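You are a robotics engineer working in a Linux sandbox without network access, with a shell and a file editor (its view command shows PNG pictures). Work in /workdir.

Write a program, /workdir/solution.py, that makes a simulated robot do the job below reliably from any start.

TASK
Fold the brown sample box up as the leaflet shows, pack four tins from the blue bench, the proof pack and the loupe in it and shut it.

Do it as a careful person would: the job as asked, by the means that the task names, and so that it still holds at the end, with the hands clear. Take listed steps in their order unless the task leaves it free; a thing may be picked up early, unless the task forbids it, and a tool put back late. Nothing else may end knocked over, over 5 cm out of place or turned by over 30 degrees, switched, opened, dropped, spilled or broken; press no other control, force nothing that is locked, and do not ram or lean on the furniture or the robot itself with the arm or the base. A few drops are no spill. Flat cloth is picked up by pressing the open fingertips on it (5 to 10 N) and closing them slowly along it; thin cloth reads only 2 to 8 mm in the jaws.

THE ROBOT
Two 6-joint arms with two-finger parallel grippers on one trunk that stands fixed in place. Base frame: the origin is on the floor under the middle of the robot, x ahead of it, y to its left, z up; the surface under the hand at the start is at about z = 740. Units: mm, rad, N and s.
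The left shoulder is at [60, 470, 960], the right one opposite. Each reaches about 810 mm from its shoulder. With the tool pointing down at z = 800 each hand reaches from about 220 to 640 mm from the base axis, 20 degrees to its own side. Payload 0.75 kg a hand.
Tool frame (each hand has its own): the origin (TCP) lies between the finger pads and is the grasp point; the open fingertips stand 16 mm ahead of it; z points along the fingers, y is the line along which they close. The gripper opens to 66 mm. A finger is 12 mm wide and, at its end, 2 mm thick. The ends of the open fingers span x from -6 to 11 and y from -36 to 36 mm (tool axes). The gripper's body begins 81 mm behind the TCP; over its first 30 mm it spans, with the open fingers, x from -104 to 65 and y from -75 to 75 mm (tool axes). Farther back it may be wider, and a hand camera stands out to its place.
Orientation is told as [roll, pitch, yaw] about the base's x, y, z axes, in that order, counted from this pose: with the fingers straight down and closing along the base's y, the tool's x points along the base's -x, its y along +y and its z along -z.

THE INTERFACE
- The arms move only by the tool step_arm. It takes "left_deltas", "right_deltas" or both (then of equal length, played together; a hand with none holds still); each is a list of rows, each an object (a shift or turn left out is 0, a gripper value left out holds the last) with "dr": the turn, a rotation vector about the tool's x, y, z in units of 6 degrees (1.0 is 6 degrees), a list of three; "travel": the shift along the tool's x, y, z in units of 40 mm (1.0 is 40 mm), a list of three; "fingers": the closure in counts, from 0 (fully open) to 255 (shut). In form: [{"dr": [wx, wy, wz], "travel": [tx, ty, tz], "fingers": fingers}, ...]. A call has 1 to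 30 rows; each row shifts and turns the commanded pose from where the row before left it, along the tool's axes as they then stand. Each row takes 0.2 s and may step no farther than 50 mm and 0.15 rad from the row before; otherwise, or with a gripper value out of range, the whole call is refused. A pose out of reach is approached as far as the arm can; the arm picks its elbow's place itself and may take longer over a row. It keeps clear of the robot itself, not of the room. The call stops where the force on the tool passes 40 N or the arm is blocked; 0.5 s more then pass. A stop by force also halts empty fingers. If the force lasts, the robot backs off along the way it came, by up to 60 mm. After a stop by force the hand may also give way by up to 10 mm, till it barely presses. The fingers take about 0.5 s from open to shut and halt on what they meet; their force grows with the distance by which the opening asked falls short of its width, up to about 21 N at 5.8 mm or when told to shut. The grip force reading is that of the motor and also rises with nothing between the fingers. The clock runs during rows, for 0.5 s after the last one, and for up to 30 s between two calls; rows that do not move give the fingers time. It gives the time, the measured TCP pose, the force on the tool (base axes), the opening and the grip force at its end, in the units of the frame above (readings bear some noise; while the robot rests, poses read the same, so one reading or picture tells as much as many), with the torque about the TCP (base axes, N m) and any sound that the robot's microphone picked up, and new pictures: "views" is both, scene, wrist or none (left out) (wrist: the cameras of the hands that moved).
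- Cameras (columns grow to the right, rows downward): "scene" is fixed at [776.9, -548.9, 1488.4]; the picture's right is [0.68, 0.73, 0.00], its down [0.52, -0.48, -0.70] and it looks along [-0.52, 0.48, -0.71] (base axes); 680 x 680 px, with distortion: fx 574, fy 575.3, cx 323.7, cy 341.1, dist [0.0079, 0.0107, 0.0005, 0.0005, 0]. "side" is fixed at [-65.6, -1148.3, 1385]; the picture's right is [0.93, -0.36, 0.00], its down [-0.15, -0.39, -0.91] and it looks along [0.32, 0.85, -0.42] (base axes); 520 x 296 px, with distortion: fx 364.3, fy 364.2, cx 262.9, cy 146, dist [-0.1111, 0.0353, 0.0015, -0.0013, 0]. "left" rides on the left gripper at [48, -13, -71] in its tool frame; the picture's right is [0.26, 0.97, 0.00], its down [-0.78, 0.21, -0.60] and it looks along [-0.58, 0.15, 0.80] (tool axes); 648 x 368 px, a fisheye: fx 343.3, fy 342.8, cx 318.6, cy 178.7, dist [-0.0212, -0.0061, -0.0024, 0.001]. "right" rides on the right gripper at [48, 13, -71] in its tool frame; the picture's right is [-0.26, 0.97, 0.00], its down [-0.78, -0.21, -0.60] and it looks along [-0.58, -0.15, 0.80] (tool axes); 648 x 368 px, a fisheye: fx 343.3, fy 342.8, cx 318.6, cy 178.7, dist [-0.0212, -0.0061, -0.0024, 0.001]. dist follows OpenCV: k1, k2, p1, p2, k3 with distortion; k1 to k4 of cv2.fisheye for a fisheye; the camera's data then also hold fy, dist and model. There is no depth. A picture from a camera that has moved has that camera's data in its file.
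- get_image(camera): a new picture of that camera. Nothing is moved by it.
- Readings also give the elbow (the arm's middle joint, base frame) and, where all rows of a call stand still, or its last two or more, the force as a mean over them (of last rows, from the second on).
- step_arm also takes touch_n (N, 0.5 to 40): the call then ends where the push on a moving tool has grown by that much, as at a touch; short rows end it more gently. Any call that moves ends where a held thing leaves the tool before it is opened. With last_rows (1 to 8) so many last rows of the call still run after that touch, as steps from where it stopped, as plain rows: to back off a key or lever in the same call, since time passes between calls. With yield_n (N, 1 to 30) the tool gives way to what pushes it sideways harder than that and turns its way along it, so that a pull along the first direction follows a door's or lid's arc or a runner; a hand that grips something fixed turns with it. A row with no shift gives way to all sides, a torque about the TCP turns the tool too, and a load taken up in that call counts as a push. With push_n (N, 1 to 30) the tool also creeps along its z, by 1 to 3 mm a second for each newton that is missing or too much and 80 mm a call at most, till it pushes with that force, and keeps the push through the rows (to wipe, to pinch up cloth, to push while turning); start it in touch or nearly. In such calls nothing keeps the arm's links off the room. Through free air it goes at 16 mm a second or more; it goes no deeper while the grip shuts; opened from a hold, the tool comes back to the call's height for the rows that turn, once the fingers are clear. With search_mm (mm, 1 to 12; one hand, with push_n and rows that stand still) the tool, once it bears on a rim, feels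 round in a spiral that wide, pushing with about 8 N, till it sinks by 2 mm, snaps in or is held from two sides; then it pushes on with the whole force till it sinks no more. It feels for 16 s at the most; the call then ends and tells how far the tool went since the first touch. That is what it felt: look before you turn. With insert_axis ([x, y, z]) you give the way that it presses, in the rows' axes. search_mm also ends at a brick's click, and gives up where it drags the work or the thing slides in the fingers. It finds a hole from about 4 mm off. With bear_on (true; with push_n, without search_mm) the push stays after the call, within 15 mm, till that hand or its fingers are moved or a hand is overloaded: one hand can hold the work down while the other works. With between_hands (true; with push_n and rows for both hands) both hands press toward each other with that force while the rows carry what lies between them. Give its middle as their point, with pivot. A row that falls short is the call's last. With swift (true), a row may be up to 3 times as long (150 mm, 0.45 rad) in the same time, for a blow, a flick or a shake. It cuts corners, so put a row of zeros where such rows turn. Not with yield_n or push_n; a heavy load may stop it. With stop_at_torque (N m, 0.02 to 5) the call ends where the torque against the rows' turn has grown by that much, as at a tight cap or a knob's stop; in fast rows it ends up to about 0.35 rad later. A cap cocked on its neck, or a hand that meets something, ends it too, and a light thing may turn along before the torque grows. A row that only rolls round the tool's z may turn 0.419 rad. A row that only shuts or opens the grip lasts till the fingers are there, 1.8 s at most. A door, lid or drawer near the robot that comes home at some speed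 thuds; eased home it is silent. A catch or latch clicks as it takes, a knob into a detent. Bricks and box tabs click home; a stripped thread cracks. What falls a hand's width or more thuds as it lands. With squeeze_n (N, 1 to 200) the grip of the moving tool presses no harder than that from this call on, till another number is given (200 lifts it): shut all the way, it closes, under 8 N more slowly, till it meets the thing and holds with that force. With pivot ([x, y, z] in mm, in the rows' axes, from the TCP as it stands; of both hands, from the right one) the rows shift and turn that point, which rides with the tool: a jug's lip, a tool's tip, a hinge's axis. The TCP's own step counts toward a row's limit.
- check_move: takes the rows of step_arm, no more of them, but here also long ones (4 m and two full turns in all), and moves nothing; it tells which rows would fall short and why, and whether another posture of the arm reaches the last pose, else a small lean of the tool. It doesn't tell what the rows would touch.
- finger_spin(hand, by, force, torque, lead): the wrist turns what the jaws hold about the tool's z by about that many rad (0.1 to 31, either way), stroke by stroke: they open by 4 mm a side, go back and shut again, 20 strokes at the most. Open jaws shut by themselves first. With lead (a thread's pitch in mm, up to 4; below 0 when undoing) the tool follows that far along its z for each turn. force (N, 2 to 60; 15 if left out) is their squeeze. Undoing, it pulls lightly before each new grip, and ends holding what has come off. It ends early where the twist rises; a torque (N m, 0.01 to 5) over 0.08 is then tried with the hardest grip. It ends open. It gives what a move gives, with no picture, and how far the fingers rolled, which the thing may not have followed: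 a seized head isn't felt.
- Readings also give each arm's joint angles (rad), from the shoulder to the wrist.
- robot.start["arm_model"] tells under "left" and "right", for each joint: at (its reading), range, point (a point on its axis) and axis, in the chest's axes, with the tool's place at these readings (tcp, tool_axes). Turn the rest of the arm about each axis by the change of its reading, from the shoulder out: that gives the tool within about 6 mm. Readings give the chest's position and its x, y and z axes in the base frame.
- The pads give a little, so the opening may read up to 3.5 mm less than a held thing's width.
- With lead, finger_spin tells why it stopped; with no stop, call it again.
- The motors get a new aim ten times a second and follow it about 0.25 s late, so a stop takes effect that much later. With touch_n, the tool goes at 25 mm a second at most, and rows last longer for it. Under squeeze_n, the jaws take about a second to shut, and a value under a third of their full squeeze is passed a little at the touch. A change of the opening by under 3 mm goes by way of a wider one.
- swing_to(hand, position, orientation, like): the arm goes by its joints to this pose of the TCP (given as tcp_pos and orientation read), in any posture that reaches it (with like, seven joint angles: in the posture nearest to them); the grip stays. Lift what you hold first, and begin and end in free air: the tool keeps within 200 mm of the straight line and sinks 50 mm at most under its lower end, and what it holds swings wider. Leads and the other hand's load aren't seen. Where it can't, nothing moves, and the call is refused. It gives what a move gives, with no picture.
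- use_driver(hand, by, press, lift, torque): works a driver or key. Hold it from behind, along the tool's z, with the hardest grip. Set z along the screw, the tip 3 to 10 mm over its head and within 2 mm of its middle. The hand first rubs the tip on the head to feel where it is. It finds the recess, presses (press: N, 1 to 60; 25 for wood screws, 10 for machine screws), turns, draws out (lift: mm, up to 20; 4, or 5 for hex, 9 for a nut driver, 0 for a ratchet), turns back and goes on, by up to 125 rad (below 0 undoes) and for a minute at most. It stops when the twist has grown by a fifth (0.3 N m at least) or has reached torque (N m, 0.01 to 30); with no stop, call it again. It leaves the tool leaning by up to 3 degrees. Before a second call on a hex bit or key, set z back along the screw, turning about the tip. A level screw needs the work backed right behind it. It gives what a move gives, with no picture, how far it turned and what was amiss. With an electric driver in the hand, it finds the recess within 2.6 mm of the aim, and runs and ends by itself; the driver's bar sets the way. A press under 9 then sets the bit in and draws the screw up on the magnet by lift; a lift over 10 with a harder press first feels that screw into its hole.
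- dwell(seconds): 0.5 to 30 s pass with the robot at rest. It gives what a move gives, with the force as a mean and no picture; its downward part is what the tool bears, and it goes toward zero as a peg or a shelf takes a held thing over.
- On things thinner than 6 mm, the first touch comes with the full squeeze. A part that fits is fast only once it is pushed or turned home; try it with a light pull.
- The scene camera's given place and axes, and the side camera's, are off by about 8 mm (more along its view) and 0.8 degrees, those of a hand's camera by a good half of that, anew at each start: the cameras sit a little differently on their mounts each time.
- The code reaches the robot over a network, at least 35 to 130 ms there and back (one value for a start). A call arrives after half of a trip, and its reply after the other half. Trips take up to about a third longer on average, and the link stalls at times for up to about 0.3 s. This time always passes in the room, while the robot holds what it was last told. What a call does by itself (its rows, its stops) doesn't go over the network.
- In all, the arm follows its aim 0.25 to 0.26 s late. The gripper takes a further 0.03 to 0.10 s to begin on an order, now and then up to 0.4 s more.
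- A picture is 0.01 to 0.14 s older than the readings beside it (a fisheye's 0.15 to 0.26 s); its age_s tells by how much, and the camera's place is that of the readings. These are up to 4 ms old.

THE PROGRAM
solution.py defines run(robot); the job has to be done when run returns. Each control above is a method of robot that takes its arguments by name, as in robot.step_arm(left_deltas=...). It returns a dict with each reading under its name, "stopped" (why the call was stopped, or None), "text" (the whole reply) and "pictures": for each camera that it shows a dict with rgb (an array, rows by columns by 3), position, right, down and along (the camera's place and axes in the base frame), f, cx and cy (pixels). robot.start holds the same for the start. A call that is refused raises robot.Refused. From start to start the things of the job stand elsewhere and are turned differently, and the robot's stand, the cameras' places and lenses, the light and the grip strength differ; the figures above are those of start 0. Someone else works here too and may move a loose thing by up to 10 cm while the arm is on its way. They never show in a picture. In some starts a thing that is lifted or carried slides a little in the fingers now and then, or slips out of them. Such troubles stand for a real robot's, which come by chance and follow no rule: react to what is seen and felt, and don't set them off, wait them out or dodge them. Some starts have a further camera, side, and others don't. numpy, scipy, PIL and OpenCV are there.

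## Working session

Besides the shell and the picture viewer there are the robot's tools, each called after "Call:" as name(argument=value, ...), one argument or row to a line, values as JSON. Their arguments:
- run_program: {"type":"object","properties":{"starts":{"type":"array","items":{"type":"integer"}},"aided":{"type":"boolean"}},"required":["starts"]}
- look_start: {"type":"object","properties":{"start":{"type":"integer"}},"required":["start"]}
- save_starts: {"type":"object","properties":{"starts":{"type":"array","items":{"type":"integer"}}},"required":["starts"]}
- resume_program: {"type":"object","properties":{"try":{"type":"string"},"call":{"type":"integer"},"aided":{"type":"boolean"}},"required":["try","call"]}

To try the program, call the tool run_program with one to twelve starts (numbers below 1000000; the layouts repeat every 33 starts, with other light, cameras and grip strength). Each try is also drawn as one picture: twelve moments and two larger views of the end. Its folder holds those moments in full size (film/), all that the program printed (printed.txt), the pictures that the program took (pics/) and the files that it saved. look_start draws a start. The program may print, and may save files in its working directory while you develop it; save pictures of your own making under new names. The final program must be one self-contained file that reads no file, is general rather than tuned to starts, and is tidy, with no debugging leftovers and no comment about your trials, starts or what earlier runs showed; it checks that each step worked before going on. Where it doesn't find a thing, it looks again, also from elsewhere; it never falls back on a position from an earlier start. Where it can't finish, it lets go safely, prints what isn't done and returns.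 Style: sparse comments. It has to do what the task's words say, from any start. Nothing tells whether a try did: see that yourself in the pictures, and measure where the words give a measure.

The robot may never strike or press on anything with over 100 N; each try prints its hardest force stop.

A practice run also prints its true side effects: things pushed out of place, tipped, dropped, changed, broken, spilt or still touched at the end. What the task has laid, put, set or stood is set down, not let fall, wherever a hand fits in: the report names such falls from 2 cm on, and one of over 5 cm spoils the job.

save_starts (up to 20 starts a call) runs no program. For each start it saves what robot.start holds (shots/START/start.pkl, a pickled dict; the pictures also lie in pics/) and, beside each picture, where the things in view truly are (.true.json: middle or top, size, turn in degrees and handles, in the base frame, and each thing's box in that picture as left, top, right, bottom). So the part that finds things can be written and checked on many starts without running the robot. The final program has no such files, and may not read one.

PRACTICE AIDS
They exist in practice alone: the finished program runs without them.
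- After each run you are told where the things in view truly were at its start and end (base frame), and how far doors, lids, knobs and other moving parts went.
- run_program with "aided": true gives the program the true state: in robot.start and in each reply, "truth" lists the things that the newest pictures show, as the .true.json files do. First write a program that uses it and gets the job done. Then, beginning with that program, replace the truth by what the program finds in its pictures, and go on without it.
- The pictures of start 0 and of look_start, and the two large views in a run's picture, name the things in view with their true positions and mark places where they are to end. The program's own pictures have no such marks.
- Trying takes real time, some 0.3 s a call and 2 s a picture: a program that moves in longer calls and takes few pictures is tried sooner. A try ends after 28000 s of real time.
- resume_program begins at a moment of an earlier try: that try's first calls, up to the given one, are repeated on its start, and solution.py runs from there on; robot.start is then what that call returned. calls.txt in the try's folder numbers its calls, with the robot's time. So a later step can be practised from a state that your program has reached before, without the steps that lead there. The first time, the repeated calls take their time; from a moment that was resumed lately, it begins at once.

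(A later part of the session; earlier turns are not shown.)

Call:
run_program(
  starts=[55,60,71,78,90,74],
  aided=true,
)

```text
start 55: the program ran to its end; ended at 338 s after 177 calls; force stops 0; side effects: none; picture: runs/050_start55/film.png
truly, at the start (base frame, mm): brown sample box middle [356.0, -171.0, 741.0], turned -8.0 degrees; tin middle [472.0, -370.0, 749.0], turned -177.0 degrees; brown sample box inside top [356.0, -170.0, 743.0], turned -8.0 degrees; tin middle [537.0, 209.0, 749.0], turned 0.0 degrees; tin middle [368.0, 218.0, 749.0], turned -88.0 degrees; tin middle [344.0, -429.0, 749.0], turned -59.0 degrees; proof pack middle [461.0, -458.0, 749.0], turned 10.0 degrees; loupe middle [372.0, 307.0, 749.0], turned -156.0 degrees; brown sample box right front ear middle [458.0, -294.0, 741.0], turned to -0.0 degrees (shut 90.0, open 0.0); brown sample box lid middle [386.0, 30.0, 741.0], turned to 0.0 degrees (shut 90.0, open 0.0); brown sample box front wall middle [341.0, -274.0, 741.0], turned to -0.0 degrees (shut 90.0, open 0.0); brown sample box wall top middle [337.0, -300.0, 741.0], turned to -0.0 degrees (shut 90.0, open 0.0); brown sample box right side middle [474.0, -189.0, 741.0], turned to 0.0 degrees (shut 90.0, open 0.0); brown sample box left lid wing middle [278.0, 49.0, 741.0], turned to 0.0 degrees (shut 90.0, open 0.0); brown sample box inner wall middle [333.0, -325.0, 741.0], turned to 0.0 degrees (shut 90.0, open 0.0); brown sample box back wall middle [371.0, -68.0, 741.0], turned to -0.0 degrees (shut 90.0, open 0.0)
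truly, at the end (base frame, mm): brown sample box middle [394.0, -94.0, 742.0], turned -8.0 degrees; tin middle [296.0, 348.0, 749.0], turned -87.0 degrees; brown sample box inside top [394.0, -92.0, 743.0], turned -8.0 degrees; tin middle [570.0, 205.0, 749.0], turned 0.0 degrees; tin middle [472.0, -370.0, 749.0], turned -177.0 degrees; tin middle [344.0, -429.0, 749.0], turned -59.0 degrees; proof pack middle [461.0, -458.0, 749.0], turned 10.0 degrees; loupe middle [522.0, 309.0, 749.0], turned -156.0 degrees; brown sample box right back ear middle [526.0, -8.0, 749.0], turned to -1.5 degrees (shut 90.0, open 0.0); brown sample box back wall middle [409.0, 10.0, 742.0], turned to 0.0 degrees (shut 90.0, open 0.0); brown sample box right side middle [510.0, -111.0, 750.0], turned to 22.0 degrees (shut 90.0, open 0.0); brown sample box right lid wing middle [532.0, 94.0, 742.0], turned to 0.9 degrees (shut 90.0, open 0.0); brown sample box lid middle [424.0, 108.0, 741.0], turned to 0.0 degrees (shut 90.0, open 0.0); brown sample box left back ear middle [292.0, 26.0, 742.0], turned to 1.0 degrees (shut 90.0, open 0.0); brown sample box lid flap middle [438.0, 201.0, 742.0], turned to 0.2 degrees (shut 90.0, open 0.0); brown sample box right front ear middle [495.0, -216.0, 750.0], turned to -0.4 degrees (shut 90.0, open 0.0)
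truly, parts that move: brown sample box right front ear turns from 90 (shut) to 0 (open) degrees: -0 at the start, -3.8 to 0.6 on the way, -0.4 at the end; brown sample box lid turns from 90 (shut) to 0 (open) degrees: 0 at the start, 0 to 0 on the way, 0 at the end; brown sample box front wall turns from 90 (shut) to 0 (open) degrees: -0 at the start, -2 to 0.1 on the way, -0.4 at the end; brown sample box wall top turns from 90 (shut) to 0 (open) degrees: -0 at the start, -0 to 0.7 on the way, 0.5 at the end; brown sample box right side turns from 90 (shut) to 0 (open) degrees: 0 at the start, -0.2 to 50.8 on the way, 22 at the end; brown sample box left lid wing turns from 90 (shut) to 0 (open) degrees: 0 at the start, 0 to 0.5 on the way, 0.5 at the end; brown sample box inner wall turns from 90 (shut) to 0 (open) degrees: 0 at the start, 0 to 0.4 on the way, 0.4 at the end; brown sample box back wall turns from 90 (shut) to 0 (open) degrees: -0 at the start, -0.1 to 0.3 on the way, 0 at the end
Could not raise the near side: no ear of the blank is within reach
Could not raise the near side: no ear of the blank is within reach
Could not raise the near side: the ear is not in the jaws
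FAILED 2 raise the near side

start 60: the program ran to its end; ended at 364 s after 178 calls; force stops 0; side effects: none; picture: runs/050_start60/film.png
truly, at the start (base frame, mm): brown sample box middle [423.0, 84.0, 741.0], turned 0.0 degrees; tin middle [604.0, -103.0, 749.0], turned 104.0 degrees; brown sample box inside top [423.0, 85.0, 743.0], turned 0.0 degrees; tin middle [374.0, -194.0, 749.0], turned 58.0 degrees; tin middle [420.0, 426.0, 749.0], turned 139.0 degrees; tin middle [580.0, 398.0, 749.0], turned -49.0 degrees; proof pack middle [489.0, -158.0, 749.0], turned 63.0 degrees; loupe middle [578.0, 505.0, 749.0], turned 180.0 degrees; brown sample box left front ear middle [304.0, -22.0, 741.0], turned to -0.0 degrees (shut 90.0, open 0.0); brown sample box front wall middle [423.0, -21.0, 741.0], turned to -0.0 degrees (shut 90.0, open 0.0); brown sample box wall top middle [422.0, -47.0, 741.0], turned to -0.0 degrees (shut 90.0, open 0.0); brown sample box lid middle [425.0, 287.0, 741.0], turned to 0.0 degrees (shut 90.0, open 0.0); brown sample box inner wall middle [422.0, -72.0, 741.0], turned to 0.0 degrees (shut 90.0, open 0.0); brown sample box left lid wing middle [315.0, 290.0, 741.0], turned to 0.0 degrees (shut 90.0, open 0.0); brown sample box lid flap middle [425.0, 381.0, 741.0], turned to 0.0 degrees (shut 90.0, open 0.0); brown sample box left side middle [304.0, 84.0, 741.0], turned to 0.0 degrees (shut 90.0, open 0.0)
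truly, at the end (base frame, mm): brown sample box middle [410.0, -1.0, 742.0], turned -1.0 degrees; tin middle [404.0, -230.0, 749.0], turned 57.0 degrees; brown sample box inside top [410.0, 0.0, 743.0], turned -1.0 degrees; tin middle [416.0, 442.0, 749.0], turned 139.0 degrees; tin middle [580.0, 398.0, 749.0], turned -49.0 degrees; proof pack middle [499.0, -234.0, 749.0], turned 62.0 degrees; loupe middle [578.0, 505.0, 749.0], turned 180.0 degrees; tin middle [604.0, -103.0, 749.0], turned 104.0 degrees; brown sample box lid flap middle [416.0, 296.0, 742.0], turned to 0.0 degrees (shut 90.0, open 0.0); brown sample box left lid wing middle [305.0, 207.0, 742.0], turned to 0.4 degrees (shut 90.0, open 0.0); brown sample box lid middle [414.0, 202.0, 741.0], turned to 0.0 degrees (shut 90.0, open 0.0); brown sample box inner wall middle [407.0, -157.0, 742.0], turned to 0.1 degrees (shut 90.0, open 0.0); brown sample box wall top middle [407.0, -132.0, 742.0], turned to 0.3 degrees (shut 90.0, open 0.0); brown sample box right lid wing middle [523.0, 203.0, 742.0], turned to 0.1 degrees (shut 90.0, open 0.0); brown sample box back wall middle [412.0, 103.0, 742.0], turned to -0.0 degrees (shut 90.0, open 0.0); brown sample box front wall middle [408.0, -106.0, 741.0], turned to 0.0 degrees (shut 90.0, open 0.0)
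truly, parts that move: brown sample box left front ear turns from 90 (shut) to 0 (open) degrees: -0 at the start, -0.1 to 2.1 on the way, 1.1 at the end; brown sample box front wall turns from 90 (shut) to 0 (open) degrees: -0 at the start, -0 to 0.4 on the way, 0 at the end; brown sample box wall top turns from 90 (shut) to 0 (open) degrees: -0 at the start, -0 to 0.7 on the way, 0.3 at the end; brown sample box lid turns from 90 (shut) to 0 (open) degrees: 0 at the start, 0 to 0 on the way, 0 at the end; brown sample box inner wall turns from 90 (shut) to 0 (open) degrees: 0 at the start, 0 to 0.4 on the way, 0.1 at the end; brown sample box left lid wing turns from 90 (shut) to 0 (open) degrees: 0 at the start, 0 to 0.4 on the way, 0.4 at the end; brown sample box lid flap turns from 90 (shut) to 0 (open) degrees: 0 at the start, 0 to 0 on the way, 0 at the end; brown sample box left side turns from 90 (shut) to 0 (open) degrees: 0 at the start, -1.3 to 1.4 on the way, 0.1 at the end
Could not find the blank and the things: the flat blank is not in sight
Could not raise the near side: it lies flat again
Could not raise the near side: it lies flat again
Could not raise the near side: it lies flat again
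FAILED 2 raise the near side

start 71: the program ran to its end; ended at 353 s after 164 calls; force stops 0; side effects: none; picture: runs/050_start71/film.png
truly, at the start (base frame, mm): brown sample box middle [344.0, 69.0, 741.0], turned -27.0 degrees; tin middle [412.0, -143.0, 749.0], turned 97.0 degrees; brown sample box inside top [344.0, 70.0, 743.0], turned -27.0 degrees; tin middle [535.0, 429.0, 749.0], turned 126.0 degrees; tin middle [482.0, -208.0, 749.0], turned -85.0 degrees; tin middle [290.0, 405.0, 749.0], turned 49.0 degrees; proof pack middle [305.0, -250.0, 749.0], turned -128.0 degrees; loupe middle [433.0, 431.0, 749.0], turned -152.0 degrees; brown sample box right front ear middle [401.0, -81.0, 741.0], turned to 0.0 degrees (shut 90.0, open 0.0); brown sample box front wall middle [296.0, -24.0, 741.0], turned to 0.0 degrees (shut 90.0, open 0.0); brown sample box wall top middle [284.0, -47.0, 741.0], turned to 0.0 degrees (shut 90.0, open 0.0); brown sample box inner wall middle [272.0, -70.0, 741.0], turned to 0.0 degrees (shut 90.0, open 0.0); brown sample box lid flap middle [480.0, 334.0, 741.0], turned to 0.0 degrees (shut 90.0, open 0.0); brown sample box lid middle [437.0, 250.0, 741.0], turned to -0.0 degrees (shut 90.0, open 0.0); brown sample box left lid wing middle [341.0, 302.0, 741.0], turned to 0.0 degrees (shut 90.0, open 0.0); brown sample box right side middle [450.0, 14.0, 741.0], turned to 0.0 degrees (shut 90.0, open 0.0)
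truly, at the end (base frame, mm): brown sample box middle [298.0, -212.0, 759.0], turned 6.0 degrees; tin middle [410.0, -225.0, 749.0], turned 99.0 degrees; brown sample box inside top [297.0, -210.0, 760.0], turned 6.0 degrees; tin middle [535.0, 429.0, 749.0], turned 126.0 degrees; tin middle [480.0, -204.0, 749.0], turned -84.0 degrees; tin middle [290.0, 405.0, 749.0], turned 49.0 degrees; proof pack middle [300.0, -253.0, 749.0], turned -126.0 degrees; loupe middle [433.0, 431.0, 749.0], turned -152.0 degrees; brown sample box left side middle [200.0, -219.0, 781.0], turned to 86.7 degrees (shut 90.0, open 0.0); brown sample box left front ear middle [205.0, -325.0, 789.0], turned to -10.2 degrees (shut 90.0, open 0.0); brown sample box front wall middle [308.0, -315.0, 767.0], turned to -0.9 degrees (shut 90.0, open 0.0); brown sample box wall top middle [310.0, -341.0, 769.0], turned to 0.4 degrees (shut 90.0, open 0.0); brown sample box left back ear middle [185.0, -118.0, 771.0], turned to -10.3 degrees (shut 90.0, open 0.0); brown sample box inner wall middle [313.0, -366.0, 771.0], turned to 0.2 degrees (shut 90.0, open 0.0); brown sample box back wall middle [287.0, -108.0, 750.0], turned to 1.1 degrees (shut 90.0, open 0.0); brown sample box right side middle [411.0, -199.0, 773.0], turned to 37.1 degrees (shut 90.0, open 0.0)
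truly, parts that move: brown sample box right front ear turns from 90 (shut) to 0 (open) degrees: 0 at the start, -2.7 to 1.3 on the way, -0.5 at the end; brown sample box front wall turns from 90 (shut) to 0 (open) degrees: 0 at the start, -1.6 to 0.1 on the way, -0.9 at the end; brown sample box wall top turns from 90 (shut) to 0 (open) degrees: 0 at the start, 0 to 0.6 on the way, 0.4 at the end; brown sample box inner wall turns from 90 (shut) to 0 (open) degrees: 0 at the start, 0 to 0.3 on the way, 0.2 at the end; brown sample box lid flap turns from 90 (shut) to 0 (open) degrees: 0 at the start, 0 to 0 on the way, 0 at the end; brown sample box lid turns from 90 (shut) to 0 (open) degrees: -0 at the start, -0.5 to 3 on the way, 1.6 at the end; brown sample box left lid wing turns from 90 (shut) to 0 (open) degrees: 0 at the start, 0 to 0.2 on the way, 0.2 at the end; brown sample box right side turns from 90 (shut) to 0 (open) degrees: 0 at the start, -0.1 to 73.5 on the way, 37.1 at the end
Could not raise the far side: it lies flat again
Could not raise the far side: it does not stand
Could not raise the far side: right hand out of reach, approached as far as the arm can
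FAILED 3 raise the far side

start 78: the program ran to its end; ended at 214 s after 107 calls; force stops 1, the hardest at 43 N; side effects: ink box is still touched; picture: runs/050_start78/film.png
truly, at the start (base frame, mm): brown sample box middle [403.0, 59.0, 741.0], turned -4.0 degrees; tin middle [356.0, 454.0, 749.0], turned 130.0 degrees; brown sample box inside top [403.0, 60.0, 743.0], turned -4.0 degrees; tin middle [455.0, 487.0, 749.0], turned -124.0 degrees; tin middle [346.0, -216.0, 749.0], turned -84.0 degrees; tin middle [536.0, -143.0, 749.0], turned -111.0 degrees; proof pack middle [456.0, -172.0, 749.0], turned 94.0 degrees; loupe middle [518.0, 411.0, 749.0], turned -50.0 degrees; brown sample box lid middle [417.0, 261.0, 741.0], turned to 0.0 degrees (shut 90.0, open 0.0); brown sample box left lid wing middle [308.0, 272.0, 741.0], turned to 0.0 degrees (shut 90.0, open 0.0); brown sample box front wall middle [396.0, -45.0, 741.0], turned to -0.0 degrees (shut 90.0, open 0.0); brown sample box wall top middle [395.0, -71.0, 741.0], turned to -0.0 degrees (shut 90.0, open 0.0); brown sample box left front ear middle [277.0, -40.0, 741.0], turned to -0.0 degrees (shut 90.0, open 0.0); brown sample box inner wall middle [393.0, -97.0, 741.0], turned to 0.0 degrees (shut 90.0, open 0.0); brown sample box back wall middle [410.0, 163.0, 741.0], turned to -0.0 degrees (shut 90.0, open 0.0); brown sample box lid flap middle [423.0, 356.0, 741.0], turned to 0.0 degrees (shut 90.0, open 0.0)
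truly, at the end (base frame, mm): brown sample box middle [371.0, -194.0, 756.0], turned -3.0 degrees; tin middle [344.0, -245.0, 749.0], turned -84.0 degrees; brown sample box inside top [371.0, -192.0, 757.0], turned -3.0 degrees; tin middle [545.0, -177.0, 749.0], turned -111.0 degrees; tin middle [356.0, 454.0, 749.0], turned 130.0 degrees; proof pack middle [461.0, -242.0, 749.0], turned 92.0 degrees; loupe middle [518.0, 411.0, 749.0], turned -50.0 degrees; tin middle [455.0, 487.0, 749.0], turned -124.0 degrees; brown sample box back wall middle [377.0, -91.0, 742.0], turned to 10.1 degrees (shut 90.0, open 0.0); brown sample box left side middle [253.0, -185.0, 764.0], turned to 21.0 degrees (shut 90.0, open 0.0); brown sample box left front ear middle [247.0, -290.0, 782.0], turned to -0.7 degrees (shut 90.0, open 0.0); brown sample box left back ear middle [261.0, -83.0, 749.0], turned to 8.5 degrees (shut 90.0, open 0.0); brown sample box right back ear middle [496.0, -98.0, 743.0], turned to 8.5 degrees (shut 90.0, open 0.0); brown sample box lid middle [383.0, 8.0, 742.0], turned to 0.1 degrees (shut 90.0, open 0.0); brown sample box right side middle [490.0, -201.0, 757.0], turned to 1.0 degrees (shut 90.0, open 0.0); brown sample box front wall middle [364.0, -296.0, 774.0], turned to -0.6 degrees (shut 90.0, open 0.0)
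truly, parts that move: brown sample box lid turns from 90 (shut) to 0 (open) degrees: 0 at the start, -0.1 to 3.2 on the way, 0.1 at the end; brown sample box left lid wing turns from 90 (shut) to 0 (open) degrees: 0 at the start, 0 to 0.8 on the way, 0.8 at the end; brown sample box front wall turns from 90 (shut) to 0 (open) degrees: -0 at the start, -1.5 to 0.1 on the way, -0.6 at the end; brown sample box wall top turns from 90 (shut) to 0 (open) degrees: -0 at the start, -0.1 to 0.2 on the way, -0.1 at the end; brown sample box left front ear turns from 90 (shut) to 0 (open) degrees: -0 at the start, -8.2 to -0 on the way, -0.7 at the end; brown sample box inner wall turns from 90 (shut) to 0 (open) degrees: 0 at the start, -0.1 to 0 on the way, -0.1 at the end; brown sample box back wall turns from 90 (shut) to 0 (open) degrees: -0 at the start, -0.1 to 10.8 on the way, 10.1 at the end; brown sample box lid flap turns from 90 (shut) to 0 (open) degrees: 0 at the start, 0 to 0 on the way, 0 at the end
Could not raise the near side: right hand out of reach, approached as far as the arm can
Could not raise the near side: right hand out of reach, approached as far as the arm can
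Could not raise the near side: stopped in row 2 (left hand): the force on the tool passed its limit at 43 N (the readings are from after the stop); the commanded pose is now the measured one
FAILED 2 raise the near side

start 90: the program ran to its end; ended at 285 s after 146 calls; force stops 0; side effects: none; picture: runs/050_start90/film.png
truly, at the start (base frame, mm): brown sample box middle [358.0, -62.0, 741.0], turned -2.0 degrees; tin middle [462.0, -279.0, 749.0], turned -76.0 degrees; brown sample box inside top [358.0, -60.0, 743.0], turned -2.0 degrees; tin middle [549.0, -331.0, 749.0], turned 8.0 degrees; tin middle [270.0, 390.0, 749.0], turned 169.0 degrees; tin middle [610.0, 250.0, 749.0], turned -110.0 degrees; proof pack middle [386.0, -320.0, 749.0], turned 150.0 degrees; loupe middle [537.0, 337.0, 749.0], turned 175.0 degrees; brown sample box lid middle [363.0, 141.0, 741.0], turned to 0.0 degrees (shut 90.0, open 0.0); brown sample box left lid wing middle [254.0, 147.0, 741.0], turned to 0.0 degrees (shut 90.0, open 0.0); brown sample box inner wall middle [353.0, -217.0, 741.0], turned to 0.0 degrees (shut 90.0, open 0.0); brown sample box wall top middle [354.0, -192.0, 741.0], turned to -0.0 degrees (shut 90.0, open 0.0); brown sample box back wall middle [360.0, 42.0, 741.0], turned to -0.0 degrees (shut 90.0, open 0.0); brown sample box front wall middle [355.0, -166.0, 741.0], turned to -0.0 degrees (shut 90.0, open 0.0); brown sample box left back ear middle [242.0, 45.0, 741.0], turned to 0.0 degrees (shut 90.0, open 0.0); brown sample box lid flap middle [366.0, 236.0, 741.0], turned to 0.0 degrees (shut 90.0, open 0.0)
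truly, at the end (base frame, mm): brown sample box middle [372.0, -32.0, 741.0], turned -15.0 degrees; tin middle [462.0, -279.0, 749.0], turned -76.0 degrees; brown sample box inside top [372.0, -30.0, 743.0], turned -15.0 degrees; tin middle [549.0, -331.0, 749.0], turned 8.0 degrees; tin middle [270.0, 390.0, 749.0], turned 169.0 degrees; tin middle [610.0, 250.0, 749.0], turned -110.0 degrees; proof pack middle [386.0, -320.0, 749.0], turned 150.0 degrees; loupe middle [537.0, 337.0, 749.0], turned 175.0 degrees; brown sample box back wall middle [399.0, 69.0, 741.0], turned to -0.0 degrees (shut 90.0, open 0.0); brown sample box right back ear middle [513.0, 37.0, 749.0], turned to -1.4 degrees (shut 90.0, open 0.0); brown sample box lid middle [425.0, 164.0, 741.0], turned to 0.0 degrees (shut 90.0, open 0.0); brown sample box right lid wing middle [532.0, 138.0, 742.0], turned to 0.1 degrees (shut 90.0, open 0.0); brown sample box right side middle [485.0, -63.0, 750.0], turned to 20.9 degrees (shut 90.0, open 0.0); brown sample box left back ear middle [284.0, 100.0, 743.0], turned to 0.8 degrees (shut 90.0, open 0.0); brown sample box left lid wing middle [321.0, 196.0, 742.0], turned to 0.9 degrees (shut 90.0, open 0.0); brown sample box left side middle [257.0, 0.0, 743.0], turned to 3.5 degrees (shut 90.0, open 0.0)
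truly, parts that move: brown sample box lid turns from 90 (shut) to 0 (open) degrees: 0 at the start, -0.2 to 0 on the way, 0 at the end; brown sample box left lid wing turns from 90 (shut) to 0 (open) degrees: 0 at the start, 0 to 1 on the way, 0.9 at the end; brown sample box inner wall turns from 90 (shut) to 0 (open) degrees: 0 at the start, 0 to 0.1 on the way, 0.1 at the end; brown sample box wall top turns from 90 (shut) to 0 (open) degrees: -0 at the start, -0 to 0.2 on the way, 0.2 at the end; brown sample box back wall turns from 90 (shut) to 0 (open) degrees: -0 at the start, -0.1 to 0.3 on the way, -0 at the end; brown sample box front wall turns from 90 (shut) to 0 (open) degrees: -0 at the start, -0.2 to 0.1 on the way, -0 at the end; brown sample box left back ear turns from 90 (shut) to 0 (open) degrees: 0 at the start, 0 to 0.9 on the way, 0.8 at the end; brown sample box lid flap turns from 90 (shut) to 0 (open) degrees: 0 at the start, 0 to 0 on the way, 0 at the end
Could not raise the near side: it lies flat again
Could not raise the near side: the ear is not in the jaws
Could not raise the near side: the ear is not in the jaws
FAILED 2 raise the near side

start 74: the program ran to its end; ended at 582 s after 264 calls; force stops 0; side effects: ink box is still touched; picture: runs/050_start74/film.png
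truly, at the start (base frame, mm): brown sample box middle [436.0, 38.0, 741.0], turned -1.0 degrees; tin middle [524.0, -239.0, 749.0], turned -79.0 degrees; brown sample box inside top [436.0, 40.0, 743.0], turned -1.0 degrees; tin middle [450.0, -228.0, 749.0], turned -77.0 degrees; tin middle [379.0, 418.0, 749.0], turned -120.0 degrees; tin middle [461.0, 431.0, 749.0], turned -23.0 degrees; proof pack middle [374.0, -276.0, 749.0], turned 5.0 degrees; loupe middle [685.0, 339.0, 749.0], turned 85.0 degrees; brown sample box left front ear middle [315.0, -67.0, 741.0], turned to -0.0 degrees (shut 90.0, open 0.0); brown sample box wall top middle [433.0, -92.0, 741.0], turned to -0.0 degrees (shut 90.0, open 0.0); brown sample box front wall middle [434.0, -66.0, 741.0], turned to -0.0 degrees (shut 90.0, open 0.0); brown sample box inner wall middle [433.0, -118.0, 741.0], turned to 0.0 degrees (shut 90.0, open 0.0); brown sample box left lid wing middle [330.0, 246.0, 741.0], turned to 0.0 degrees (shut 90.0, open 0.0); brown sample box lid middle [439.0, 241.0, 741.0], turned to 0.0 degrees (shut 90.0, open 0.0); brown sample box left side middle [317.0, 40.0, 741.0], turned to 0.0 degrees (shut 90.0, open 0.0); brown sample box left back ear middle [319.0, 144.0, 741.0], turned to 0.0 degrees (shut 90.0, open 0.0)
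truly, at the end (base frame, mm): brown sample box middle [375.0, 5.0, 741.0], turned 0.0 degrees; tin middle [524.0, -239.0, 749.0], turned -79.0 degrees; brown sample box inside top [375.0, 7.0, 743.0], turned 0.0 degrees; tin middle [446.0, -234.0, 749.0], turned -77.0 degrees; tin middle [379.0, 418.0, 749.0], turned -120.0 degrees; tin middle [461.0, 431.0, 749.0], turned -23.0 degrees; proof pack middle [374.0, -276.0, 749.0], turned 5.0 degrees; loupe middle [685.0, 339.0, 749.0], turned 85.0 degrees; brown sample box back wall middle [376.0, 110.0, 741.0], turned to 0.2 degrees (shut 90.0, open 0.0); brown sample box left front ear middle [261.0, -96.0, 763.0], turned to -31.5 degrees (shut 90.0, open 0.0); brown sample box right back ear middle [449.0, 84.0, 766.0], turned to 88.4 degrees (shut 90.0, open 0.0); brown sample box left back ear middle [303.0, 86.0, 766.0], turned to 85.6 degrees (shut 90.0, open 0.0); brown sample box wall top middle [374.0, -125.0, 746.0], turned to 1.0 degrees (shut 90.0, open 0.0); brown sample box front wall middle [374.0, -99.0, 744.0], turned to 5.5 degrees (shut 90.0, open 0.0); brown sample box inner wall middle [374.0, -150.0, 750.0], turned to 1.0 degrees (shut 90.0, open 0.0); brown sample box right side middle [474.0, 5.0, 764.0], turned to 83.8 degrees (shut 90.0, open 0.0)
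truly, parts that move: brown sample box left front ear turns from 90 (shut) to 0 (open) degrees: -0 at the start, -58.3 to 2.1 on the way, -31.5 at the end; brown sample box wall top turns from 90 (shut) to 0 (open) degrees: -0 at the start, -0 to 3.6 on the way, 1 at the end; brown sample box front wall turns from 90 (shut) to 0 (open) degrees: -0 at the start, -1.7 to 17.4 on the way, 5.5 at the end; brown sample box inner wall turns from 90 (shut) to 0 (open) degrees: 0 at the start, 0 to 1.2 on the way, 1 at the end; brown sample box left lid wing turns from 90 (shut) to 0 (open) degrees: 0 at the start, 0 to 0.2 on the way, 0.1 at the end; brown sample box lid turns from 90 (shut) to 0 (open) degrees: 0 at the start, -0.2 to 1.2 on the way, -0.1 at the end; brown sample box left side turns from 90 (shut) to 0 (open) degrees: 0 at the start, -0.1 to 154.4 on the way, 86 at the end; brown sample box left back ear turns from 90 (shut) to 0 (open) degrees: 0 at the start, -58.3 to 154.6 on the way, 85.6 at the end
Could not raise the near side: the ear is not in the jaws
Could not fold the near back ear in: the ear is not in the jaws
Could not fold the near front ear in: the ear is not in the jaws
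Could not fold the near front ear in: the ear is not in the jaws
Could not fold the near front ear in: the ear is not in the jaws
FAILED 6 fold the near front ear in
```

```bash
cd /workdir && wc -l src/*.py && ls runs | tail -20
```

```text
  209 src/arms.py
  128 src/bench.py
   76 src/dev.py
  802 src/job.py
  111 src/kin.py
  385 src/sight.py
   80 src/things.py
 1791 total
046_start38
046_start39
046_start40
046_start41
046_start42
046_start43
047_start44
047_start45
047_start46
047_start49
047_start53
047_start57
048_start44
049_start44
050_start55
050_start60
050_start71
050_start74
050_start78
050_start90
```

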